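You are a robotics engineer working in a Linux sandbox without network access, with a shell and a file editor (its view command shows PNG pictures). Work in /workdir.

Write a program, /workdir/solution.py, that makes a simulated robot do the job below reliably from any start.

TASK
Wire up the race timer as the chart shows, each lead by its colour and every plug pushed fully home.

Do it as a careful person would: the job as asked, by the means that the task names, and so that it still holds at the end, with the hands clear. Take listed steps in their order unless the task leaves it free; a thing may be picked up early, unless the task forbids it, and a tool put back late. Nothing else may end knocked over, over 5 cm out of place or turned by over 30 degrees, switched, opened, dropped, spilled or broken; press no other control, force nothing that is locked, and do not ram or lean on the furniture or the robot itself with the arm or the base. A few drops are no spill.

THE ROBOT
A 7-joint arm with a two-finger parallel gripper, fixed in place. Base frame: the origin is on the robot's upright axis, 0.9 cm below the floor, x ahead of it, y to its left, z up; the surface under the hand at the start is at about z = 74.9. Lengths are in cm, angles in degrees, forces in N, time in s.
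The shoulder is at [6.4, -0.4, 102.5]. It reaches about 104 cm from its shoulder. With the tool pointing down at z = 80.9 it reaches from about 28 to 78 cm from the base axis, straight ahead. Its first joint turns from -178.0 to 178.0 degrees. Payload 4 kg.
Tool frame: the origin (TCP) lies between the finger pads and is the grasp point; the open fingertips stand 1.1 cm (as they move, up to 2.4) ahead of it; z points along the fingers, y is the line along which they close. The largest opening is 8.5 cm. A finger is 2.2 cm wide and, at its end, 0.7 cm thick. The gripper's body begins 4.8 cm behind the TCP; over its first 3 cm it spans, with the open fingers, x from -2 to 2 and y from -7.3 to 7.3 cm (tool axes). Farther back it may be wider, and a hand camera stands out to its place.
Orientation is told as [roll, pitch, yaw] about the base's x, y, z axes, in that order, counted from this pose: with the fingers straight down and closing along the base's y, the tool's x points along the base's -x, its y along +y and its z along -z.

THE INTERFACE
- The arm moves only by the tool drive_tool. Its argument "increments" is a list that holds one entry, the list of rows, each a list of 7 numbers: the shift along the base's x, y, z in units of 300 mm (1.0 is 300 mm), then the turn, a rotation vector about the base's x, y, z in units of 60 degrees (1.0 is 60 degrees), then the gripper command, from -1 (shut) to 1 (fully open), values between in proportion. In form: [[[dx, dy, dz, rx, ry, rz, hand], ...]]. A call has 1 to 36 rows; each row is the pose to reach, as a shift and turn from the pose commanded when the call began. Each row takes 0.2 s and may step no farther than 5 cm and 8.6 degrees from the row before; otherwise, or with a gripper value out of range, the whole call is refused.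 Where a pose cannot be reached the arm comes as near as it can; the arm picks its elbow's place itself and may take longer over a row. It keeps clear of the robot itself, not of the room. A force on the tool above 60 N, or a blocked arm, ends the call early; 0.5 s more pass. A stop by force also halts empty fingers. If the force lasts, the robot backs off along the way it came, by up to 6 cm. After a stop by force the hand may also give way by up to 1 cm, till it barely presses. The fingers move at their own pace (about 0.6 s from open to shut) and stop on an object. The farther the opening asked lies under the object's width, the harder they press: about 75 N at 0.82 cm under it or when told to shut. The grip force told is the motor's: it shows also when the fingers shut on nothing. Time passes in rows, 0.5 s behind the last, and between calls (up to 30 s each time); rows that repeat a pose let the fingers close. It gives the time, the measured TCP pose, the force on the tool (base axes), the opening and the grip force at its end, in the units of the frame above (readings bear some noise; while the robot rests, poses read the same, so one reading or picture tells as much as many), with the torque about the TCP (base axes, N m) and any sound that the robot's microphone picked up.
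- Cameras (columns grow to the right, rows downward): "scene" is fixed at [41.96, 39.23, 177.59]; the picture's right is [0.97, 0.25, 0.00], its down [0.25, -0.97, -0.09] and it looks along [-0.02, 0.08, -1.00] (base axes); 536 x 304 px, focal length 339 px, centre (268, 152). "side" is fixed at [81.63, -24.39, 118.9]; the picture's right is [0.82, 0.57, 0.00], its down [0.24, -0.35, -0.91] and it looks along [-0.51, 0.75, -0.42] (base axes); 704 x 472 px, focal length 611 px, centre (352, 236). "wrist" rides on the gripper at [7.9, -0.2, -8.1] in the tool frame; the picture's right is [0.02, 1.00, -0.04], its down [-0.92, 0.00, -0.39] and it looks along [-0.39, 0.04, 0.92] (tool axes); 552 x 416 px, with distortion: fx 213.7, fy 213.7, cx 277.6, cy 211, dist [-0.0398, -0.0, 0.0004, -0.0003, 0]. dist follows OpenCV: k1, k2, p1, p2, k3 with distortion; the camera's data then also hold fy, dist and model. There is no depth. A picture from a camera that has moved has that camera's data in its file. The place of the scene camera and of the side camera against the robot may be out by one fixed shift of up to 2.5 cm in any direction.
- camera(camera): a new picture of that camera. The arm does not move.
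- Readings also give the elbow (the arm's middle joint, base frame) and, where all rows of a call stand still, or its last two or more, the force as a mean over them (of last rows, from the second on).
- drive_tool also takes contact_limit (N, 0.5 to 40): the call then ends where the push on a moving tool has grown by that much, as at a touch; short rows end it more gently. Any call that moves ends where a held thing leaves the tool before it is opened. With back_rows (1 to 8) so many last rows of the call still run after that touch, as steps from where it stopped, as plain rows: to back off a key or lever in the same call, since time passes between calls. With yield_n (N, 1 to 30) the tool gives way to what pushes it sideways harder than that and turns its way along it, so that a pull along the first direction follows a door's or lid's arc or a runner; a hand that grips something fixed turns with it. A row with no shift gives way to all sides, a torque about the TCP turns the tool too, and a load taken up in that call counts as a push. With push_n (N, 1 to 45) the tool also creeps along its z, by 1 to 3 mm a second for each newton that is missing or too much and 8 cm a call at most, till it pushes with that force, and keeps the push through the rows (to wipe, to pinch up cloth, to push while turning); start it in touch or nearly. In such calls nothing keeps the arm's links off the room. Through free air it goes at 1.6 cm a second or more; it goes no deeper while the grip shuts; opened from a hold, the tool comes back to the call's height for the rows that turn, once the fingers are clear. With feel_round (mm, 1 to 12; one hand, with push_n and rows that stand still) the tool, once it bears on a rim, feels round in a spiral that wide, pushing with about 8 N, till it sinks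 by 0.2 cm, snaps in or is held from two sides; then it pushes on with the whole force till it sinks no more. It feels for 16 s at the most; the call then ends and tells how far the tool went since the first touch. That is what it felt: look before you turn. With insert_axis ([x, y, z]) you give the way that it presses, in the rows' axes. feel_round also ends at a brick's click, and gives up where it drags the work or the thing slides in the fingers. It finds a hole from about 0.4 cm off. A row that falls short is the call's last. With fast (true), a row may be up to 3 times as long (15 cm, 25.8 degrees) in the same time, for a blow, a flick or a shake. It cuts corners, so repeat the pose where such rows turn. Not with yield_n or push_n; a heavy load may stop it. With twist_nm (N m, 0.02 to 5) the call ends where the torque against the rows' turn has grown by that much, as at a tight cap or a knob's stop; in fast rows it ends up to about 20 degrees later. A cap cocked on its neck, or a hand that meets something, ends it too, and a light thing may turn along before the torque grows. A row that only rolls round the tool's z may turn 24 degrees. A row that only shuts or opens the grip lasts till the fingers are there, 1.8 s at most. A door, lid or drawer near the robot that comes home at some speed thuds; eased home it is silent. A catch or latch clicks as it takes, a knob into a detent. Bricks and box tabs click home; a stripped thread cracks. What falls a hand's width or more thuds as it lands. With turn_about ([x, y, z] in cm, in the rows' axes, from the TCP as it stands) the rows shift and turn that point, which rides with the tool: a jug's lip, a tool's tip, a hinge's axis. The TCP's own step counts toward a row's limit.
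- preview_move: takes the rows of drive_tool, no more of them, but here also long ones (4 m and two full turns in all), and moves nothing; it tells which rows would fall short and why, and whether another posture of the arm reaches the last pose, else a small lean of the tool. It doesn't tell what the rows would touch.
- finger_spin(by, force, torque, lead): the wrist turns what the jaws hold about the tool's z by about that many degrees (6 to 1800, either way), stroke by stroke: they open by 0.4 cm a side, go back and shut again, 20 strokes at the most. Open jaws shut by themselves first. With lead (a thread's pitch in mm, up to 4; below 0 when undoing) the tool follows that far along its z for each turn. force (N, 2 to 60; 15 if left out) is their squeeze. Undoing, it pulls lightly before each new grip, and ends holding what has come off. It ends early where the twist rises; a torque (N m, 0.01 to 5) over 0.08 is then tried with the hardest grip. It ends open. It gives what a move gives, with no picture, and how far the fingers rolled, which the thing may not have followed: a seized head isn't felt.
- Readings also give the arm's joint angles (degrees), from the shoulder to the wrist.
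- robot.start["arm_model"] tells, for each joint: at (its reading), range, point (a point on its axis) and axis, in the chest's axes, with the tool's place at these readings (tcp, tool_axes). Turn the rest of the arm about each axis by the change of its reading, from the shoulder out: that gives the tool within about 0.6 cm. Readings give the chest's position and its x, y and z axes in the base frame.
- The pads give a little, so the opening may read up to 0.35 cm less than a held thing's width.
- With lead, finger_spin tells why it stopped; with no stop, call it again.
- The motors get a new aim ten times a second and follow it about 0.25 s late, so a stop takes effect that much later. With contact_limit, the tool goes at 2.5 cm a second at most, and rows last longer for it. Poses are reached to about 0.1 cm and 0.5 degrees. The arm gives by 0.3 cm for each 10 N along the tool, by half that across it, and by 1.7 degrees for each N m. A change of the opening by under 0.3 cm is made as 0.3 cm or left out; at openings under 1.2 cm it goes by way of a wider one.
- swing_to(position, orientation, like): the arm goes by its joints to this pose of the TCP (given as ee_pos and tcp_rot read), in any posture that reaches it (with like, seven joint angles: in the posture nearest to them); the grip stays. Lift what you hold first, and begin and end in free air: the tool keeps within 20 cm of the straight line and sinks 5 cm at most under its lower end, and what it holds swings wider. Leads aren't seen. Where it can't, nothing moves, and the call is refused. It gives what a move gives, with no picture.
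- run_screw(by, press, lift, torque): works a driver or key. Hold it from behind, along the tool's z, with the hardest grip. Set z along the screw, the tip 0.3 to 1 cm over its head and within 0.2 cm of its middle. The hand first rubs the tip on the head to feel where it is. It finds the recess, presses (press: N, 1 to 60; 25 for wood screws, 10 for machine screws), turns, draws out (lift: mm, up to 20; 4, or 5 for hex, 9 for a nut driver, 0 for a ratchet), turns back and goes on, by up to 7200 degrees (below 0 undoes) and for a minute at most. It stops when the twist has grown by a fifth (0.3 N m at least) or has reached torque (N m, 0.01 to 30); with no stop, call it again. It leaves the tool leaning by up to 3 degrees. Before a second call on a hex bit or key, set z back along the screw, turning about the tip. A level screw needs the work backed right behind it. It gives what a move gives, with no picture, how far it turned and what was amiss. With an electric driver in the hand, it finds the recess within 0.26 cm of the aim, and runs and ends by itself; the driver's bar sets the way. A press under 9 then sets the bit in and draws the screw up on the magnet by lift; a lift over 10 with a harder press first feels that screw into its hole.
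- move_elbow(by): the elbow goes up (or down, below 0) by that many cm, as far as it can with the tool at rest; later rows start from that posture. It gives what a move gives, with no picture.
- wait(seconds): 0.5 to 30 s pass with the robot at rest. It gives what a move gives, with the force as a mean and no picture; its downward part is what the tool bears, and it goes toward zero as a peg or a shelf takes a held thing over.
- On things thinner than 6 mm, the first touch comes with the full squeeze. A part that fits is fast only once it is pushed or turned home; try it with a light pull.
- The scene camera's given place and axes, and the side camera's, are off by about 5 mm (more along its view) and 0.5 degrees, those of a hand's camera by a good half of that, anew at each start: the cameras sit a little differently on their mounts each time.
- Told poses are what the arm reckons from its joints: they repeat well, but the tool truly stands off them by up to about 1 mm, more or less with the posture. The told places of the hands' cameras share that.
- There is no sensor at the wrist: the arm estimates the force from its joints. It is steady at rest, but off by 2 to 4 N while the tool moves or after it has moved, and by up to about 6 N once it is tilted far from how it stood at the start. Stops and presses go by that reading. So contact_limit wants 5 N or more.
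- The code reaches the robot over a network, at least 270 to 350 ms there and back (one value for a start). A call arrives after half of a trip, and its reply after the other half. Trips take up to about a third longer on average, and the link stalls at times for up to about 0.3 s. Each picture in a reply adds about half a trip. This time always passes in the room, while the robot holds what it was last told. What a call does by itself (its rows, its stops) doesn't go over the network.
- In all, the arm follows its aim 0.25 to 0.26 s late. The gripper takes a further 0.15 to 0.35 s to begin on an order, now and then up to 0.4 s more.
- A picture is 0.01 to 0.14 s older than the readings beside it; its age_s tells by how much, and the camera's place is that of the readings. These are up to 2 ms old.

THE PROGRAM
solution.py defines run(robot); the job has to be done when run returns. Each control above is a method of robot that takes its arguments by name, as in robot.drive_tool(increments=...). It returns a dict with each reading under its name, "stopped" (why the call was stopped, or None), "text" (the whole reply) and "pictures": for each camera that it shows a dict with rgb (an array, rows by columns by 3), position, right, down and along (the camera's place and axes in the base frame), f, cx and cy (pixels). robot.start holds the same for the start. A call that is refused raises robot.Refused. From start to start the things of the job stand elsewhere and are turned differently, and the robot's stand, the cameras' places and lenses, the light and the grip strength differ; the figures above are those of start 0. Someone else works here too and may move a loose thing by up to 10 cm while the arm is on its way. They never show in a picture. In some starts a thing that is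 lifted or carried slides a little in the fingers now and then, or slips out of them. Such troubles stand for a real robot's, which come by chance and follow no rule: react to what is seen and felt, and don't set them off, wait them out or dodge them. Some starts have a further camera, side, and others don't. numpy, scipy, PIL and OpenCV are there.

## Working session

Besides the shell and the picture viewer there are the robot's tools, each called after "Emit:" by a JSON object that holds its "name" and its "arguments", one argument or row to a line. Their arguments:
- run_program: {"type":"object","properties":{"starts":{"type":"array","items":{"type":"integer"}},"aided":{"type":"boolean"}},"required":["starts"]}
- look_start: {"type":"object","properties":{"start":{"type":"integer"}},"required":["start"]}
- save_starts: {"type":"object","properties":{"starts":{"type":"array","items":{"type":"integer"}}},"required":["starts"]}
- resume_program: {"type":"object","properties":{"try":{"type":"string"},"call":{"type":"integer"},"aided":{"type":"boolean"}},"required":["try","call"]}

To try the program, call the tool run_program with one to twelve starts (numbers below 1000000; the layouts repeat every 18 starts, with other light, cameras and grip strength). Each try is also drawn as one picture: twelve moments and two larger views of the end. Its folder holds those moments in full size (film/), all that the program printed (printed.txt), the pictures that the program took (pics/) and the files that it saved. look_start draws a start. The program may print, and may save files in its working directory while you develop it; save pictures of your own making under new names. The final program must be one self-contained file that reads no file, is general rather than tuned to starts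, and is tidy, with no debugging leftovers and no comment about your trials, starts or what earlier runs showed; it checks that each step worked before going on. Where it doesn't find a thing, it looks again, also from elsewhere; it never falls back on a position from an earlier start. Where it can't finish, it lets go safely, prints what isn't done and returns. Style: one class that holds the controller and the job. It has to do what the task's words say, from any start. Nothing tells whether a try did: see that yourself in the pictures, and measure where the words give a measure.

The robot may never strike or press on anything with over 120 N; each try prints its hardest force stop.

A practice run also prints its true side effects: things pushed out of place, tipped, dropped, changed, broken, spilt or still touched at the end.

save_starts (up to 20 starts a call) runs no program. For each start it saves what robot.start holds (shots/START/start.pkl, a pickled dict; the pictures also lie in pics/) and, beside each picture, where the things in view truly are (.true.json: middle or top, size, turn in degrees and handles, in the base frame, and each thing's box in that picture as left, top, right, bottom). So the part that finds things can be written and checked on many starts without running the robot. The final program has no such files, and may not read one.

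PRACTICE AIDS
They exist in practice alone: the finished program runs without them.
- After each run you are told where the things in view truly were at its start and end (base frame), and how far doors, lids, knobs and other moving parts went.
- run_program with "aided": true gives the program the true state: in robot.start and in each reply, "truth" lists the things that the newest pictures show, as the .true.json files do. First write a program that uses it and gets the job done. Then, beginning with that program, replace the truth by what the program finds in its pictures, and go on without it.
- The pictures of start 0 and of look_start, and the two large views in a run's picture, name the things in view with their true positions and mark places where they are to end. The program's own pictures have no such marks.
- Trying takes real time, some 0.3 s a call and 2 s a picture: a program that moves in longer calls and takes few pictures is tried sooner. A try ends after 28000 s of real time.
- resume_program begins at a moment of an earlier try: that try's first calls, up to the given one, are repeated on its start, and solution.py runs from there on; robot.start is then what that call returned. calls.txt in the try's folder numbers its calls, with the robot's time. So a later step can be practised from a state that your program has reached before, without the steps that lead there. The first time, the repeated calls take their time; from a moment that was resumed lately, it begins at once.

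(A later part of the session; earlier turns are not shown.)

```bash
cd /workdir && ls && wc -l src/*.py && cat src/a_head.py src/b_arm.py
```

```text
__pycache__
base.py
core.py
dev.py
exp.py
geo.py
kin.py
ld.py
mk.sh
mont.py
o.txt
pics
runs
shots
solution.py
src
start0
t1.py
t10.py
t11.py
t12.py
t13.py
t2.py
t3.py
t4.py
t5.py
t6.py
t7.py
t8.py
t9.py
v
  115 src/a_head.py
  221 src/b_arm.py
  110 src/c_cam.py
  185 src/d_row.py
  231 src/e_leads.py
  225 src/f_plan.py
  130 src/g_job.py
    3 src/z_tail.py
 1220 total
"""Wires up the race timer: each lead goes from its unit to the timer socket that the chart gives it.

Lengths are in cm and angles in degrees. A pose is a position and a matrix whose columns are its axes.
A plug's origin is the middle of its body and its z axis points along its pin.
"""
from functools import cache
from itertools import combinations, permutations, product
from types import SimpleNamespace as Record

import cv2
import numpy as np
from scipy import ndimage
from scipy.optimize import least_squares
from scipy.spatial import cKDTree
from scipy.spatial.transform import Rotation

UP = np.array([0.0, 0.0, 1.0])
TOOL_DOWN = np.diag([-1.0, 1.0, -1.0])

# The row of units: sockets and housings along it, counted from the timer's middle toward the START gate.
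SOCKETS = {"GOAL": -35.5, "DISPLAY": -25.5, "D": -15.86, "C": -10.4,
           "B": 10.4, "A": 15.86, "SUPPLY": 25.5, "START": 35.5}
HOUSINGS = [(-35.5, 3.35, "red"), (-25.5, 4.35, "blue"), (0.0, 18.3, None), (25.5, 3.8, None), (35.5, 3.35, "green")]
HOUSING_HALF_DEPTH, HOUSING_HEIGHT, RING_RADIUS = 4.37, 4.16, 0.97
BENCH_FROM, BENCH_TO, ROUGH_BENCH_HEIGHT = (-13.0, -48.5), (60.0, 59.0), 74.9

# The chart: its lines from the top down, each with its height on the board, its unit and its timer socket.
CHART_LINES = [(24.6, "SUPPLY", "A"), (19.4, "START", "B"), (14.2, "GOAL", "C"), (9.0, "DISPLAY", "D")]
CHART_HALF_WIDTH, CHART_HEIGHT, CHART_SLOPE = 22.0, 32.0, 60.0

# The leads: range of hue, pin length and pin radius by colour, and the plug body that they share.
HUES = {"red": (-30, 19), "yellow": (28, 85), "green": (100, 175), "blue": (195, 255)}
WARM = ("red", "yellow")
PINS = {"red": (3.05, 0.32), "yellow": (1.0, 0.27), "green": (3.05, 0.32), "blue": (1.47, 0.18)}
BODY_HALF, SEAT_GAP = np.array([0.725, 0.725, 1.5]), 0.15
BODY_ROUNDING, SLEEVE_LENGTH, SLEEVE_RADII, CORD_RADIUS = 0.17, 0.85, (0.42, 0.25), 0.19

# The robot's own stand: the arm's column and the camera post, as (x, y, radius, top).
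STAND_POSTS = [(6.0, 0.0, 7.0, 108.0), (-5.0, 18.5, 6.0, 200.0)]
FINGER_TIP, FINGER_HALF_WIDTH = 2.38, 1.1
OPEN, NARROW, HOLDING = 2.8, 2.1, 1.5
APPROACH, LIFT = 4.0, 3.0

# Where the hand camera looks for a lead: along the row, beyond it, from which side and how much from the front.
SEARCH_VIEWS = [(0, 0, -50, 25), (0, 0, 0, 42), (0, 0, 50, 20), (14, 0, 20, 25), (-14, 0, -20, 25), (0, -9, 0, 5),
                (16, 6, 50, 40), (-16, 6, -50, 40), (8, -10, -40, 15), (-8, -10, 40, 15)]


class RaceTimerJob:
    """The controller and the job."""

    def __init__(self, robot):
        self.robot = robot
        self.random = np.random.default_rng(0)
        self.reading = robot.start
        self.aim_position, self.aim_axes = self.measured_pose()
        self.opening = min(float(robot.start["grip_width"]), 8.5)
        self.read_arm_model()
        self.read_hand_camera()
        self.bench = ROUGH_BENCH_HEIGHT
        self.grey = np.ones(3)
        self.row = None
        self.chart = None
        self.sockets = {}
        self.wiring = {}
        self.seated = {}
        self.layings = dict.fromkeys(SOCKETS, 0)
        self.lead_points = {colour: np.zeros((0, 3)) for colour in HUES}

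    # ------------------------------------------------------------------ geometry

    @staticmethod
    def unit(vectors):
        return vectors / np.maximum(np.linalg.norm(vectors, axis=-1, keepdims=True), 1e-9)

    @staticmethod
    def level(azimuth):
        """The level direction with this azimuth."""
        angle = np.radians(azimuth)
        return np.stack([np.cos(angle), np.sin(angle), np.zeros_like(angle)], -1)

    @staticmethod
    def azimuth(vectors):
        return np.degrees(np.arctan2(vectors[..., 1], vectors[..., 0]))

    @staticmethod
    def wrap(angle):
        return (angle + 180.0) % 360.0 - 180.0

    @staticmethod
    def turn(axis, angle):
        """Rotation matrices about the coordinate axis with this index."""
        angle = np.radians(angle)
        i, j = (axis + 1) % 3, (axis + 2) % 3
        matrix = np.zeros(np.shape(angle) + (3, 3))
        matrix[..., axis, axis] = 1.0
        matrix[..., i, i] = matrix[..., j, j] = np.cos(angle)
        matrix[..., j, i] = np.sin(angle)
        matrix[..., i, j] = -np.sin(angle)
        return matrix

    @staticmethod
    def apply(matrices, vectors):
        return np.einsum("...ij,...j->...i", matrices, vectors)

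    @staticmethod
    def box_distance(points, half):
        """Signed distance from a box about the origin."""
        over = np.abs(points) - half
        return np.linalg.norm(np.maximum(over, 0.0), axis=-1) + np.minimum(over.max(-1), 0.0)

    def leaning(self, heading, tilt):
        """Tool axes with the fingers raised by tilt from straight down toward heading, the camera on that side."""
        return self.turn(2, heading) @ self.turn(1, -np.asarray(tilt, float)) @ np.diag([1.0, -1.0, -1.0])

    # ------------------------------------------------------------------ kinematics

    def read_arm_model(self):
        """Takes the link lengths from the arm model, by turning every joint back to zero."""
        model = self.robot.start["arm_model"]
        points = np.array(list(model["point"]) + [model["tcp"]], float)
        axes = self.unit(np.array(model["axis"], float))
        for j in range(7):
            back = Rotation.from_rotvec(-np.radians(model["at"][j]) * axes[j]).as_matrix()
            points[j + 1:] = (points[j + 1:] - points[j]) @ back.T + points[j]
            axes[j + 1:] = axes[j + 1:] @ back.T
        self.shoulder = np.array(self.robot.start["chest position"]) + [points[0, 0], points[0, 1], points[1, 2]]
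        self.upper_arm = np.array([0.0, points[2, 1] - points[0, 1], points[3, 2] - points[1, 2]])
        self.forearm = np.array([0.0, points[5, 1] - points[2, 1], points[5, 2] - points[3, 2]])
        self.hand_length = points[7, 2] - points[5, 2]
        self.joint_range = np.array(model["range"], float)

    def forward(self, joints):
        """Tool position, tool axes and elbow for these joint angles."""
        upper = self.turn(2, joints[..., 0]) @ self.turn(1, joints[..., 1])
        lower = upper @ self.turn(2, -joints[..., 2]) @ self.turn(1, joints[..., 3])
        axes = lower @ self.turn(2, -joints[..., 4]) @ self.turn(1, joints[..., 5]) @ self.turn(2, 180 - joints[..., 6])
        elbow = self.shoulder + upper @ self.upper_arm
        return elbow + lower @ self.forearm + axes[..., 2] * self.hand_length, axes, elbow

    def inverse(self, position, axes, swivel, flip):
        """Joint angles for a pose, given the third joint and the sign of the sixth; NaN where out of reach."""
        reach = position - axes[..., 2] * self.hand_length - self.shoulder
        (_, e, a), (_, f, b) = self.upper_arm, self.forearm
        q3 = np.radians(swivel)
        along, across = 2 * a * b, -2 * e * b * np.sin(q3)
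        rest = (reach ** 2).sum(-1) - (a * a + b * b + e * e + f * f + 2 * e * f * np.cos(q3))
        with np.errstate(invalid="ignore"):
            q4 = np.degrees(np.arctan2(across, along) + np.arccos(rest / np.hypot(along, across)))
            bend = self.turn(2, -np.asarray(swivel, float)) @ self.turn(1, q4)
            arm = self.upper_arm + bend @ self.forearm
            q2 = np.degrees(np.arccos(reach[..., 2] / np.hypot(arm[..., 0], arm[..., 2]))
                            - np.arctan2(arm[..., 0], arm[..., 2]))
            q1 = self.wrap(self.azimuth(reach) - self.azimuth(self.apply(self.turn(1, q2), arm)))
            hand = np.swapaxes(self.turn(2, q1) @ self.turn(1, q2) @ bend, -1, -2) @ axes
            q5 = -np.degrees(np.arctan2(flip * hand[..., 1, 2], flip * hand[..., 0, 2]))
            q6 = flip * np.degrees(np.arccos(np.clip(hand[..., 2, 2], -1, 1)))
            q7 = -np.degrees(np.arctan2(-flip * hand[..., 2, 1], flip * hand[..., 2, 0]))
        return np.stack(np.broadcast_arrays(q1, q2, np.asarray(swivel, float), q4, q5, q6, q7), -1)

    def inverse_near(self, position, axes, near):
        """Joint angles for a pose in the posture that is nearest to the given one."""
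        first, second = (self.inverse(position, axes, near[..., 2], flip) for flip in (1, -1))
        nearer = np.abs(first - near).sum(-1) < np.abs(second - near).sum(-1)
        return np.where(nearer[..., None], first, second)

    def joint_room(self, joints):
        """Degrees left to the nearest joint stop; a stretched elbow counts as one."""
        room = np.minimum(joints - self.joint_range[:, 0], self.joint_range[:, 1] - joints).min(-1)
        return np.nan_to_num(np.minimum(room, joints[..., 3] - 12.0), nan=-99.0)

    # ------------------------------------------------------------------ clearance

    def hand_spheres(self, opening):
        """The hand as spheres in the tool frame: x, y, z, radius and the extra room that each should have."""
        inner = opening / 2
        finger = [(x, inner + 0.35, z, 0.35, 0.0) for x in (-0.8, 0.0, 0.8) for z in (2.05, 1.35, 0.5, -0.6)]
        finger += [(x, inner + 0.95, z, 0.45, 0.0) for x in (-0.4, 0.4) for z in (1.3, 0.4, -0.6)]
        finger += [(0.0, inner + 1.2, -2.3, 1.3, 0.1), (0.0, inner + 2.3, -2.7, 1.1, 0.1),
                   (0.0, inner * 0.6 + 3.9, -4.4, 0.9, 0.2), (0.0, inner * 0.3 + 5.0, -5.7, 0.9, 0.2),
                   (0.0, 5.7, -7.1, 1.4, 0.2), (0.0, inner * 0.6 + 1.2, -5.2, 1.8, 0.2), (0.0, 2.5, -8.0, 2.0, 0.2),
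                   (6.2, 3.3, -15.6, 1.6, 0.5), (-4.5, 0.8, -9.5, 1.4, 0.3), (-4.5, 0.8, -11.3, 1.4, 0.3)]
        middle = [(0.0, 0.0, z, 4.0, 0.4) for z in (-12.8, -16.0, -19.5, -23.0)]
        middle += [(0.0, 0.0, -27.0, 5.5, 0.8), (6.2, 0.0, -15.6, 1.6, 0.5), (5.5, 0.0, -11.5, 1.0, 0.3),
                   (*(self.lens_position + [0.5, 0.0, -1.9]), 2.0, 0.4)]
        return np.array(finger + [(x, -y, z, r, room) for x, y, z, r, room in finger] + middle)

    def housing_gap(self, points):
        local = (points - self.row.origin) @ self.row.axes
        return np.min([self.box_distance(local - middle, half) for middle, half, _ in self.row.boxes], 0)

    def bench_gap(self, points):
        """Distance from the bench; in front of its edge there is some room below."""
        above = points[..., 2] - self.bench
        if not self.row:
            return above
        before = BENCH_FROM[0] - 1.5 - (points - self.row.origin) @ self.row.away
        return np.minimum(np.hypot(above, np.maximum(before, 0.0)), above + np.clip(before, 0.0, 5.0))

    def chart_gap(self, points):
        """Distance from the chart, taken as a wedge that includes its stand."""
        local = (points - self.chart.origin) @ self.chart.axes
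        outside = np.stack([np.abs(local[..., 0]) - self.chart.half_width, local[..., 2],
                            points[..., 2] - self.bench - 29.0], -1)
        return np.linalg.norm(np.maximum(outside, 0.0), axis=-1) + np.minimum(outside.max(-1), 0.0)

    def solid_gap(self, points):
        """Distance from the units, the seated plugs, the chart and the robot's stand."""
        gap = np.full(points.shape[:-1], 99.0)
        plugs = [(*self.sockets[name][:2], 1.0, self.sockets[name][2] + 4.2) for name in self.seated]
        for x, y, radius, top in STAND_POSTS + plugs:
            gap = np.minimum(gap, np.maximum(np.hypot(points[..., 0] - x, points[..., 1] - y) - radius,
                                             points[..., 2] - top))
        if self.row:
            gap = np.minimum(gap, self.housing_gap(points))
        if self.chart:
            gap = np.minimum(gap, self.chart_gap(points) - 0.8)
        return gap

    def hand_gaps(self, position, axes, opening, leads):
        """The hand's least distance from solid things and from the given points of leads."""
        spheres = self.hand_spheres(opening)
        centres = position[..., None, :] + spheres[:, :3] @ np.swapaxes(axes, -1, -2)
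        radii = spheres[:, 3] + spheres[:, 4]
        above = self.bench_gap(centres) + np.where(spheres[:, 4] > 0, 0.0, 0.6)
        solid = (np.minimum(self.solid_gap(centres), above) - radii).min(-1)
        return solid, self.lead_gap(centres, radii, leads)

    @staticmethod
    def lead_gap(centres, radii, leads):
        if len(leads) == 0:
            return np.full(centres.shape[:-2], 9.0)
        distance = cKDTree(leads).query(np.nan_to_num(centres), distance_upper_bound=9.0)[0]
        return np.minimum((distance - radii).min(-1), 9.0)

    def arm_gap(self, joints):
        """The least distance of the arm's links from solid things."""
        position, axes, elbow = self.forward(joints)
        wrist = position - axes[..., 2] * self.hand_length
        centres = np.stack([self.shoulder + (elbow - self.shoulder) * t for t in (0.5, 0.65, 0.8)]
                           + [elbow + (wrist - elbow) * t for t in np.linspace(0, 1, 6)], -2)
        gap = np.minimum(self.solid_gap(centres), self.bench_gap(centres)) - 7.0
        return np.nan_to_num(gap.min(-1), nan=-99.0)

    def posture_gaps(self, joints, opening, leads):
        position, axes, _ = self.forward(joints)
        solid, soft = self.hand_gaps(position, axes, opening, leads)
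        return np.fmin(solid, self.arm_gap(joints)), soft

    def leads_except(self, colour=None):
        return np.vstack([points for name, points in self.lead_points.items() if name != colour])

    def keep_out(self, colour=None):
        """The points of the other leads, with the cord that must stand up from each of their seated plugs."""
        columns = [self.sockets[name] + np.outer(np.arange(4, 11), UP) for name in self.seated
                   if self.seated[name] != colour]
        return np.vstack(columns + [self.leads_except(colour)])

    # ------------------------------------------------------------------ motion

    def measured_pose(self):
        axes = Rotation.from_euler("xyz", self.reading["tcp_rot"], degrees=True).as_matrix() @ TOOL_DOWN
        return np.array(self.reading["ee_pos"], float), axes

    def joints(self):
        return np.array(self.reading["joint angles"], float)

    def drive(self, position=None, axes=None, opening=None, step=2.0, rest=0, **options):
        """Moves the tool in a straight line; tells whether it went all the way."""
        position = self.aim_position if position is None else position
        axes = self.aim_axes if axes is None else axes
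        self.opening = self.opening if opening is None else opening
        shift = position - self.aim_position
        spin = Rotation.from_matrix(axes @ self.aim_axes.T).as_rotvec(degrees=True)
        count = min(int(max(np.linalg.norm(shift) / step, np.linalg.norm(spin) / 5.0)) + 1, 36 - rest)
        shares = list(np.arange(1, count + 1) / count) + [1.0] * rest
        rows = [np.r_[shift * share / 30.0, spin * share / 60.0, self.opening / 4.25 - 1.0].tolist() for share in shares]
        self.reading = self.robot.drive_tool(increments=[rows], **options)
        stopped = self.reading["stopped"] or ""
        if "on the row's line" in stopped:
            share = np.clip((self.measured_pose()[0] - self.aim_position) @ shift / max(shift @ shift, 1e-9), 0, 1)
            self.aim_position = self.aim_position + shift * share
            self.aim_axes = Rotation.from_rotvec(spin * share, degrees=True).as_matrix() @ self.aim_axes
            return False
        if stopped or "push_n" in options or "out of reach" in self.reading["text"]:
            self.aim_position, self.aim_axes = self.measured_pose()
            return False
        self.aim_position, self.aim_axes = position, axes
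        return True

    def swing(self, joints):
        """Moves the arm by its joints; tells whether it arrived."""
        position, axes, _ = self.forward(joints)
        angles = Rotation.from_matrix(axes @ TOOL_DOWN).as_euler("xyz", degrees=True)
        try:
            self.reading = self.robot.swing_to(position=position.tolist(), orientation=angles.tolist(),
                                               like=joints.tolist())
        except self.robot.Refused:
            return False
        arrived = not self.reading["stopped"] and np.linalg.norm(self.measured_pose()[0] - position) < 0.6
        self.aim_position, self.aim_axes = (position, axes) if arrived else self.measured_pose()
        return arrived

    @staticmethod
    def between(corners, count):
        """Evenly spaced points on each leg of a path."""
        shares = np.linspace(0, 1, count)[:, None]
        return np.concatenate([a + (b - a) * shares for a, b in zip(corners[:-1], corners[1:])])

    def travel(self, goal):
        """Takes the empty hand to a posture, raising it on the way where something is in between."""
        start, leads = self.joints(), self.keep_out()
        shoulder = np.eye(7)[1]
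        routes = [[start, goal]] + [[start, (start + goal) / 2 - shoulder * lift, goal] for lift in (8, 16, 26)]
        routes += [[start] + [end - shoulder * lift for end, lift in ((start, first), (goal, last)) if lift] + [goal]
                   for first, last in ((10, 0), (0, 10), (10, 10), (20, 10), (10, 20), (22, 22), (36, 36))]
        end_solid, end_soft = self.posture_gaps(np.array([start, goal]), self.opening, leads)
        best, best_lack = None, np.inf
        for route in routes:
            solid, soft = self.posture_gaps(self.between(route, 24), self.opening, leads)
            if solid.min() < min(1.5, end_solid.min() - 0.15):
                continue
            lack = min(2.0, end_soft.min() - 0.3) - soft.min()
            if lack < best_lack:
                best, best_lack = route, lack
            if lack <= 0:
                break
        if best is None:
            return False
        for origin, corner in zip(best[:-1], best[1:]):
            legs = int(np.abs(corner - origin)[:6].max() / 60.0) + 1
            for leg in range(1, legs + 1):
                if not self.swing(origin + (corner - origin) * leg / legs):
                    return False
        return True
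```

```bash
cd /workdir && cat src/c_cam.py src/e_leads.py
```

```text
    # ------------------------------------------------------------------ cameras

    def read_hand_camera(self):
        """Notes where the hand camera sits on the tool and which way each of its pixels looks."""
        self.mount_error = np.zeros(6)
        view = self.make_view(self.robot.start["pictures"]["wrist"])
        position, axes = self.measured_pose()
        self.lens_position = axes.T @ (view.position - position)
        height, width = view.rgb.shape[:2]
        pixels = np.stack(np.meshgrid(np.arange(width), np.arange(height)), -1).astype(float)
        matrix = np.array([[view.focal[0], 0, view.centre[0]], [0, view.focal[1], view.centre[1]], [0, 0, 1]])
        flat = cv2.undistortPointsIter(pixels.reshape(-1, 1, 2), matrix, view.distortion, None, None, (3, 20, 1e-6))
        self.pixel_rays = self.unit(np.dstack([flat.reshape(height, width, 2), np.ones((height, width))]))

    def make_view(self, picture):
        axes = Rotation.from_matrix(np.array([picture["right"], picture["down"], picture["along"]], float).T).as_matrix()
        view = Record(rgb=np.asarray(picture["rgb"]), told=(np.array(picture["position"], float), axes),
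                      focal=np.array([picture["f"], picture.get("fy", picture["f"])], float),
                      centre=np.array([picture["cx"], picture["cy"]]) - 0.5,
                      distortion=np.array(picture.get("dist", np.zeros(5)), float),
                      tool=self.measured_pose(), opening=float(self.reading["grip_width"]), layers=None)
        self.place_view(view, self.mount_error)
        return view

    @staticmethod
    def place_view(view, error):
        position, axes = view.told
        view.position = position + axes @ error[:3]
        view.axes = axes @ Rotation.from_rotvec(error[3:], degrees=True).as_matrix()

    def photo(self):
        return self.make_view(self.robot.camera(camera="wrist")["pictures"]["wrist"])

    @staticmethod
    def project(view, points):
        """Pixels and depths of points; those behind the camera or far beside it come out off the picture."""
        local = (points - view.position) @ view.axes
        depth = np.maximum(local[..., 2], 1e-3)
        x, y = local[..., 0] / depth, local[..., 1] / depth
        square = np.minimum(x * x + y * y, 4.0)
        k1, k2, p1, p2, k3 = view.distortion
        gain = 1 + square * (k1 + square * (k2 + square * k3))
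        pixels = np.stack([x * gain + 2 * p1 * x * y + p2 * (square + 2 * x * x),
                           y * gain + p1 * (square + 2 * y * y) + 2 * p2 * x * y], -1) * view.focal + view.centre
        return np.where((square < 4.0)[..., None], pixels, -99.0), depth

    @staticmethod
    def in_picture(view, pixels, border=0):
        size = np.array(view.rgb.shape[1::-1])
        return ((pixels >= border) & (pixels <= size - 1 - border)).all(-1)

    @staticmethod
    def sample(image, pixels):
        """The image's values at a two-dimensional array of pixels."""
        return cv2.remap(image, pixels.astype(np.float32), None, cv2.INTER_LINEAR, borderMode=cv2.BORDER_REPLICATE)

    def look_at(self, target, distance, earlier=(), spread=1.0, wish=None, colour=None):
        """Takes a picture of a point from a free spot: from a new side, or with the tool near the wished axes."""
        count = 500
        uniform = self.random.uniform
        axes = (self.leaning(self.azimuth(target - self.shoulder) + uniform(-80, 80, count), uniform(-15, 55, count))
                @ self.turn(0, uniform(-25, 25, count)))
        sight = (self.turn(1, -8 + spread * uniform(-12, 12, count))
                 @ self.turn(0, spread * uniform(-30, 30, count)))[..., 2]
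        ranges = distance * uniform(1.0, 1.5, count)
        position = target - self.apply(axes, self.lens_position + sight * ranges[:, None])
        joints = self.inverse_near(position, axes, np.array([0, 0, 0, 0, 0, 60, 0.0]))
        usable = self.joint_room(joints) > 4
        joints, axes, ranges, sight = joints[usable], axes[usable], ranges[usable], self.apply(axes, sight)[usable]
        solid, soft = self.posture_gaps(joints, self.opening, self.keep_out())
        slant = np.degrees(np.arccos(-sight[:, 2]))
        score = (-0.15 * np.abs(joints - self.joints()).max(-1) - 25 * (ranges / distance - 1)
                 - np.maximum(slant - 42, 0) - 15 * np.maximum(3 - soft, 0))
        if wish is not None:
            score -= np.degrees(Rotation.from_matrix(axes @ wish.T).magnitude())
        elif earlier:
            before = self.unit(target - np.array([view.position for view in earlier]))
            score += np.minimum(np.degrees(np.arccos(np.clip(sight @ before.T, -1, 1))).min(-1), 42)
        else:
            score -= 0.5 * slant
        if colour:
            score -= 60 * self.hidden_share(target, target - sight * ranges[:, None], colour)
        for best in [k for k in np.argsort(-score) if solid[k] > 2.0][:4]:
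            if self.travel(joints[best]):
                return self.photo()
        return self.photo()

    def housing_hits(self, origins, rays, grown=0.0):
        """For each housing, how far along the rays it is met; infinite where it is missed."""
        start = (origins - self.row.origin) @ self.row.axes
        way = rays @ self.row.axes
        inverse = 1.0 / np.where(np.abs(way) < 1e-9, 1e-9, way)
        hits = []
        for middle, half, _ in self.row.boxes:
            centre, slack = (middle - start) * inverse, (half + grown) * np.abs(inverse)
            enter, leave = (centre - slack).max(-1), (centre + slack).min(-1)
            hits.append(np.where((enter < leave) & (leave > 0), enter, np.inf))
        return hits

    def hidden_share(self, target, eyes, colour):
        """How much of a plug at the target is behind a housing, or in front of one of its colour, from each eye."""
        points = target + np.array(list(product((-1.5, 0, 1.5), (-1.5, 0, 1.5), (0.0,))))
        offsets = points - eyes[:, None]
        hits = self.housing_hits(eyes[:, None], self.unit(offsets))
        hidden = np.min(hits, 0) < np.linalg.norm(offsets, axis=-1)
        for hit, (_, _, paint) in zip(hits, self.row.boxes):
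            if paint == colour:
                hidden |= np.isfinite(hit)
        return hidden.mean(-1)

    # ------------------------------------------------------------------ seeing the leads

    def tints(self, view):
        """For each lead colour, how strongly every pixel shows it with the bench taken as grey; and the brightness."""
        spots = np.array(list(product(np.arange(6.0, 18), np.arange(-36.0, 37, 2), [-HOUSING_HEIGHT])))
        pixels = self.project(view, self.row.origin + spots @ self.row.axes.T)[0]
        pixels = pixels[self.in_picture(view, pixels)]
        samples = self.sample(view.rgb, pixels[None])[0].astype(float) if len(pixels) else np.zeros((0, 3))
        samples = samples[(samples.min(-1) > 60) & (samples.max(-1) < 250)]
        if len(samples) > 100:
            self.grey = np.median(samples / samples.mean(-1, keepdims=True), 0)
        rgb = cv2.GaussianBlur(view.rgb.astype(np.float32), (0, 0), 0.6) / self.grey.astype(np.float32)
        a, b = rgb[..., 0] - (rgb[..., 1] + rgb[..., 2]) / 2, (rgb[..., 1] - rgb[..., 2]) * 0.866
        hue, chroma = np.degrees(np.arctan2(b, a)), np.hypot(a, b)
        return {colour: chroma * ((hue - low) % 360 < high - low) for colour, (low, high) in HUES.items()}, rgb.max(-1)

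    def layer(self, view, colour):
        """What a picture of the hand camera tells of one lead, pixel by pixel."""
        if view.layers is None:
            view.layers = self.make_layers(view)
        return view.layers[colour]

    def make_layers(self, view):
        rays = self.pixel_rays @ view.axes.T
        housings = self.housing_hits(view.position, rays, 0.3)
        eye, ways = (view.position - self.chart.origin) @ self.chart.axes, rays @ self.chart.axes
        on_chart = eye + ways * (eye[2] / np.maximum(-ways[..., 2:], 1e-6))
        lines = (np.abs(on_chart[..., 0]) < 11) & (np.abs(on_chart[..., 1] - 17) < 11)
        eye, ways = (view.position - self.row.origin) @ self.row.axes, rays @ self.row.axes
        landing = (eye + ways * ((view.position[2] - self.bench) / np.maximum(-ways[..., 2:], 1e-6)))[..., :2]
        room = ((landing < BENCH_FROM) | (landing > BENCH_TO)).any(-1) & np.isinf(np.min(housings, 0))
        eye, ways = (view.position - view.tool[0]) @ view.tool[1], rays @ view.tool[1]
        to_fingers = (eye[0] - FINGER_HALF_WIDTH) / np.maximum(-ways[..., 0], 1e-6)
        aside, ahead = np.abs(eye[1] + ways[..., 1] * to_fingers), eye[2] + ways[..., 2] * to_fingers
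        fingers = (ahead < FINGER_TIP + 0.3) & (aside < view.opening / 2 + 1.7 + 2.5 * np.maximum(-ahead, 0))
        clear = np.min(housings + [np.where(fingers, to_fingers, 999.0)], 0).astype(np.float32)

        tints, brightness = self.tints(view)
        faint = {colour: tint > (0.27 if colour in WARM else 0.13) * brightness + 4 for colour, tint in tints.items()}
        painted = {paint: np.isfinite(hit) for hit, (_, _, paint) in zip(housings, self.row.boxes)}
        doubt = {colour: lines | painted.get(colour, False) | (room & (colour in WARM)) for colour in HUES}
        layers = {}
        for colour, tint in tints.items():
            cover = np.minimum((tint - 2) / (0.42 * brightness + 2), tint / (0.85 * ndimage.maximum_filter(tint, 5) + 1))
            vivid = ndimage.binary_opening(tint > (0.42 if colour in WARM else 0.26) * brightness + 3, np.ones((2, 2)))
            cover = np.clip(2 * cover - 0.5, 0, 1) * ndimage.binary_dilation(vivid, iterations=2)
            others = np.any([faint[name] & ~doubt[name] for name in HUES if name != colour], 0)
            known = ~(ndimage.binary_dilation(faint[colour] & doubt[colour]) | (others & (cover < 0.5)))
            layers[colour] = Record(cover=cover, known=known, clear=clear, faint=faint[colour] & known)
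        return layers

    def votes(self, points, views, colour, radius):
        """In how many pictures a ball of this radius about each point has the colour, and in how many it has not."""
        hits, misses = np.zeros(len(points), int), np.zeros(len(points), int)
        for view in views:
            layer = self.layer(view, colour)
            chosen = np.flatnonzero(misses < 2)
            pixels, depth = self.project(view, points[chosen])
            inside = self.in_picture(view, pixels, 2) & (depth < 48)
            chosen, scale = chosen[inside], depth[inside] / view.focal[0]
            at = tuple(np.rint(pixels[inside].T[::-1]).astype(int))
            in_sight = layer.clear[at] > np.linalg.norm(points[chosen] - view.position, axis=-1)
            if radius > CORD_RADIUS:
                thickness = ndimage.distance_transform_edt((layer.cover > 0.5) & layer.known)[at] * scale
                sure = (thickness > radius) & (thickness < 3 * radius)
                maybe = ndimage.distance_transform_edt(layer.faint | ~layer.known)[at] * scale > radius / 2
            else:
                sure = ndimage.distance_transform_edt(~layer.faint)[at] * scale < 0.1
                maybe = sure | ~layer.known[at]
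            hits[chosen] += sure & in_sight
            misses[chosen] += ~maybe & in_sight
        return hits, misses

    def free_space(self, middle, reach, grain):
        """A grid of the points over the bench, within reach of a point, where a lead could be."""
        steps = np.arange(-reach, reach + grain, grain)
        heights = np.arange(0.3, 19.0, grain) + self.bench - middle[2]
        points = middle + np.stack(np.meshgrid(steps, steps, heights), -1).reshape(-1, 3)
        points = points[np.linalg.norm(points - middle, axis=-1) < reach]
        return points[(self.chart_gap(points) > -1.0) & ((points - self.row.origin) @ self.row.away > BENCH_FROM[0])]

    def trace_leads(self, views, middle, reach):
        """Brings the points of all cords near a place up to date."""
        grid = self.free_space(middle, reach, 0.45)
        for colour, old in self.lead_points.items():
            hits, misses = self.votes(grid, views, colour, 0.0)
            new = grid[(hits >= np.where(grid[:, 2] < self.bench + 1.0, 2, 3)) & (misses == 0)]
            points = np.vstack([new, old[self.votes(old, views, colour, 0.0)[1] == 0]])
            self.lead_points[colour] = points[np.unique(np.rint(points / 0.45), axis=0, return_index=True)[1]]

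    def cutout(self, view, colour, middle, grain):
        """The lead's cover round a point, as if the camera looked straight at it, on a grid in cm."""
        layer = self.layer(view, colour)
        distance = np.linalg.norm(middle - view.position)
        sight = (middle - view.position) / distance
        right = self.unit(np.cross(view.axes[:, 1], sight))
        axes = np.array([right, np.cross(sight, right), sight]).T
        steps = np.arange(-3.4, 3.41, grain)
        grid = np.stack(np.meshgrid(steps, steps), -1)
        pixels = self.project(view, middle + grid @ axes.T[:2])[0]
        cover = self.sample(layer.cover, pixels)
        usable = (self.in_picture(view, pixels) & (self.sample(layer.known.astype(np.float32), pixels) > 0.9)
                  & ((self.sample(layer.clear, pixels) > distance) | (cover > 0.9))
                  & (np.linalg.norm(grid, axis=-1) < 3.45))
        return Record(eye=view.position, axes=axes, distance=distance, grid=grid[usable], cover=cover[usable],
                      blur=max(1.5 * grain, 1.5 * distance / view.focal[0]), weight=grain * min(1.0, 16 / distance))

    def silhouette(self, cutout, colour, position, axes):
        """The cover that a plug with this pose would give in a cutout; many poses may be given at once."""
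        half = BODY_HALF * self.row.size
        pin_length, pin_radius = np.array(PINS[colour]) * self.row.size
        marks = [-half[2] - 0.1, -half[2] - SLEEVE_LENGTH, -half[2] - SLEEVE_LENGTH - 0.5,
                 half[2] + 0.1, half[2] + pin_length - pin_radius]
        points = np.vstack([np.array(list(product((-1, 1), repeat=3))) * (half - BODY_ROUNDING), np.outer(marks, UP)])
        local = (position[..., None, :] + points @ np.swapaxes(axes, -1, -2) - cutout.eye) @ cutout.axes
        scale = cutout.distance / local[..., 2:]
        flat = local[..., :2] * scale

        def rod(first, last, first_radius, last_radius):
            start, span = flat[..., first, None, :], (flat[..., last, :] - flat[..., first, :])[..., None, :]
            share = np.clip(((cutout.grid - start) * span).sum(-1) / ((span * span).sum(-1) + 1e-9), 0, 1)
            radius = first_radius * scale[..., first, :] * (1 - share) + last_radius * scale[..., last, :] * share
            return np.linalg.norm(cutout.grid - start - share[..., None] * span, axis=-1) - radius

        ends = np.array([(a, a + step) for step in (1, 2, 4) for a in range(8) if not a & step])
        normals = self.unit(flat[..., ends[:, 0], ::-1] - flat[..., ends[:, 1], ::-1]) * [1, -1]
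        normals = np.swapaxes(np.concatenate([normals, -normals], -2), -1, -2)
        body = (cutout.grid @ normals - (flat[..., :8, :] @ normals).max(-2, keepdims=True)).max(-1) - BODY_ROUNDING
        outside = np.minimum(body, np.minimum(rod(8, 9, *SLEEVE_RADII), rod(9, 10, CORD_RADIUS, CORD_RADIUS)))
        facing = (axes[..., 2] * (cutout.eye - position)).sum(-1, keepdims=True) > half[2]
        outside = np.maximum(outside, np.where(facing, -rod(11, 12, pin_radius, pin_radius), -9.0))
        return np.clip(0.5 - outside / cutout.blur, 0, 1)

    def mismatch(self, cutouts, colour, position, axes):
        return np.concatenate([(self.silhouette(cutout, colour, position, axes) - cutout.cover) * cutout.weight
                               for cutout in cutouts], -1)

    def flaw(self, cutouts, colour, position, axes):
        """How badly a plug's pose fits: the share of its outline that lacks the colour, or of its surroundings that has it."""
        lacking, extra, area = 0.0, 0.0, 1e-6
        for cutout in cutouts:
            expected = self.silhouette(cutout, colour, position, axes)
            near = self.silhouette(Record(**{**vars(cutout), "blur": 1.0}), colour, position, axes) > 0
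            lacking += np.maximum(expected - cutout.cover, 0).sum() * cutout.weight ** 2
            extra += np.maximum(cutout.cover - expected, 0)[near].sum() * cutout.weight ** 2
            area += expected.sum() * cutout.weight ** 2
        return (lacking + extra + 0.1) / area

    def fit_plug(self, views, colour, position, axes, grain=0.1):
        """Refines a plug's pose on several pictures."""
        cutouts = [self.cutout(view, colour, position, grain) for view in views]

        def pose(x):
            return position + x[:3], axes @ Rotation.from_rotvec(x[3:]).as_matrix()

        fit = least_squares(lambda x: np.r_[self.mismatch(cutouts, colour, *pose(x)), x * 0.03], np.zeros(6),
                            max_nfev=15, ftol=1e-3)
        position, axes = pose(fit.x)
        return Record(colour=colour, position=position, axes=axes, flaw=self.flaw(cutouts, colour, position, axes))

    def plug_at(self, views, colour, position):
        """The plug that fits best near a point, whichever way it is turned."""
        index = np.arange(150)
        ways = self.turn(2, index * 137.508) @ self.turn(1, np.degrees(np.arccos(1 - (2 * index + 1) / len(index))))
        turns = np.concatenate([ways, ways @ self.turn(2, 45.0)])
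        cutouts = [self.cutout(view, colour, position, 0.3) for view in views]
        costs = (self.mismatch(cutouts, colour, position[None], turns) ** 2).sum(-1)
        plugs = []
        for _ in range(3):
            axes = turns[costs.argmin()]
            costs[turns[:, :, 2] @ axes[:, 2] > 0.7] = np.inf
            plugs.append(self.fit_plug(views, colour, position, axes, 0.2))
        best = min(plugs, key=lambda plug: plug.flaw)
        changes = (np.eye(3), self.turn(2, 30.0), self.turn(2, -30.0), self.turn(0, 180.0))
        return self.settled(min((self.fit_plug(views, colour, best.position, best.axes @ change) for change in changes),
                                key=lambda plug: plug.flaw))

    def settled(self, plug):
        """The plug laid exactly flat, if it nearly lies so on the bench."""
        height = self.bench + BODY_HALF[0] * self.row.size
        plug.flat = (plug.position[2] < height + 0.22 and abs(plug.axes[2, 2]) < 0.1
                     and np.abs(plug.axes[2, :2]).max() > 0.96)
        if plug.flat:
            plug.position = np.array([*plug.position[:2], height])
            plug.axes = self.turn(2, self.azimuth(plug.axes[:, 2])) @ self.turn(1, 90.0)
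        return plug

    def find_plugs(self, views, colour, middle, reach):
        """The loose plugs of one colour that the pictures show within reach of a point."""
        grid = self.free_space(middle, reach, 0.45)
        hits, misses = self.votes(grid, views, colour, 0.5)
        likely = (hits >= 2) & (misses <= (hits >= 4))
        points, weights = grid[likely], (hits - 2 * misses)[likely] ** 2.0
        weights *= self.housing_gap(points) > 0.3
        for name in self.seated:
            weights *= np.linalg.norm(points - self.seat_of(name), axis=-1) > 2.0
        plugs = []
        near = cKDTree(points).query_ball_point(points, 0.8)
        for _ in range(5):
            if not weights.any():
                break
            cluster = max(near, key=lambda members: weights[members].sum())
            centre = np.average(points[cluster], 0, weights[cluster])
            weights *= np.linalg.norm(points - centre, axis=-1) > 2.0
            plug = self.plug_at(views, colour, centre)
            if plug.flaw < 0.33 and all(np.linalg.norm(plug.position - other.position) > 1.3 for other in plugs):
                plugs.append(plug)
        return sorted(plugs, key=lambda plug: plug.flaw)

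    def fit_held(self, view, grip):
        """Measures how the plug sits between the jaws; gives its hold, its slant and the flaw of that fit."""
        position, axes = view.tool
        layer = self.layer(view, grip.colour)
        eye, ways = (view.position - position) @ axes, self.pixel_rays @ view.axes.T @ axes
        to_jaw = (np.sign(ways[..., 1]) * view.opening / 2 - eye[1]) / np.where(ways[..., 1] == 0, 1e-9, ways[..., 1])
        layer.clear = np.full_like(layer.clear, 999.0)

        def pose(x):
            return position + np.stack([x[..., 0], x[..., 1], x[..., 2]], -1) @ axes.T, axes @ self.turn(1, -x[..., 3])

        expected = np.r_[grip.hold, grip.slant]
        cutouts = [self.cutout(view, grip.colour, pose(expected)[0], 0.2)]
        steps = np.arange(-1.2, 1.3, 0.4)
        guesses = expected + np.array(list(product(steps, [0], steps, range(-45, 46, 9))))
        costs = (self.mismatch(cutouts, grip.colour, *pose(guesses)) ** 2).sum(-1)
        cutouts = [self.cutout(view, grip.colour, pose(expected)[0], 0.06)]
        fit = min((least_squares(lambda x: np.r_[self.mismatch(cutouts, grip.colour, *pose(x)), (x - expected) * [0.05, 0.5, 0.05, 0.002]],
                                 guess, x_scale=[1, 1, 1, 30], max_nfev=20, ftol=1e-4)
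                   for guess in (expected, guesses[costs.argmin()])), key=lambda fit: fit.cost)
        return fit.x[:3], fit.x[3], self.flaw(cutouts, grip.colour, *pose(fit.x))
```

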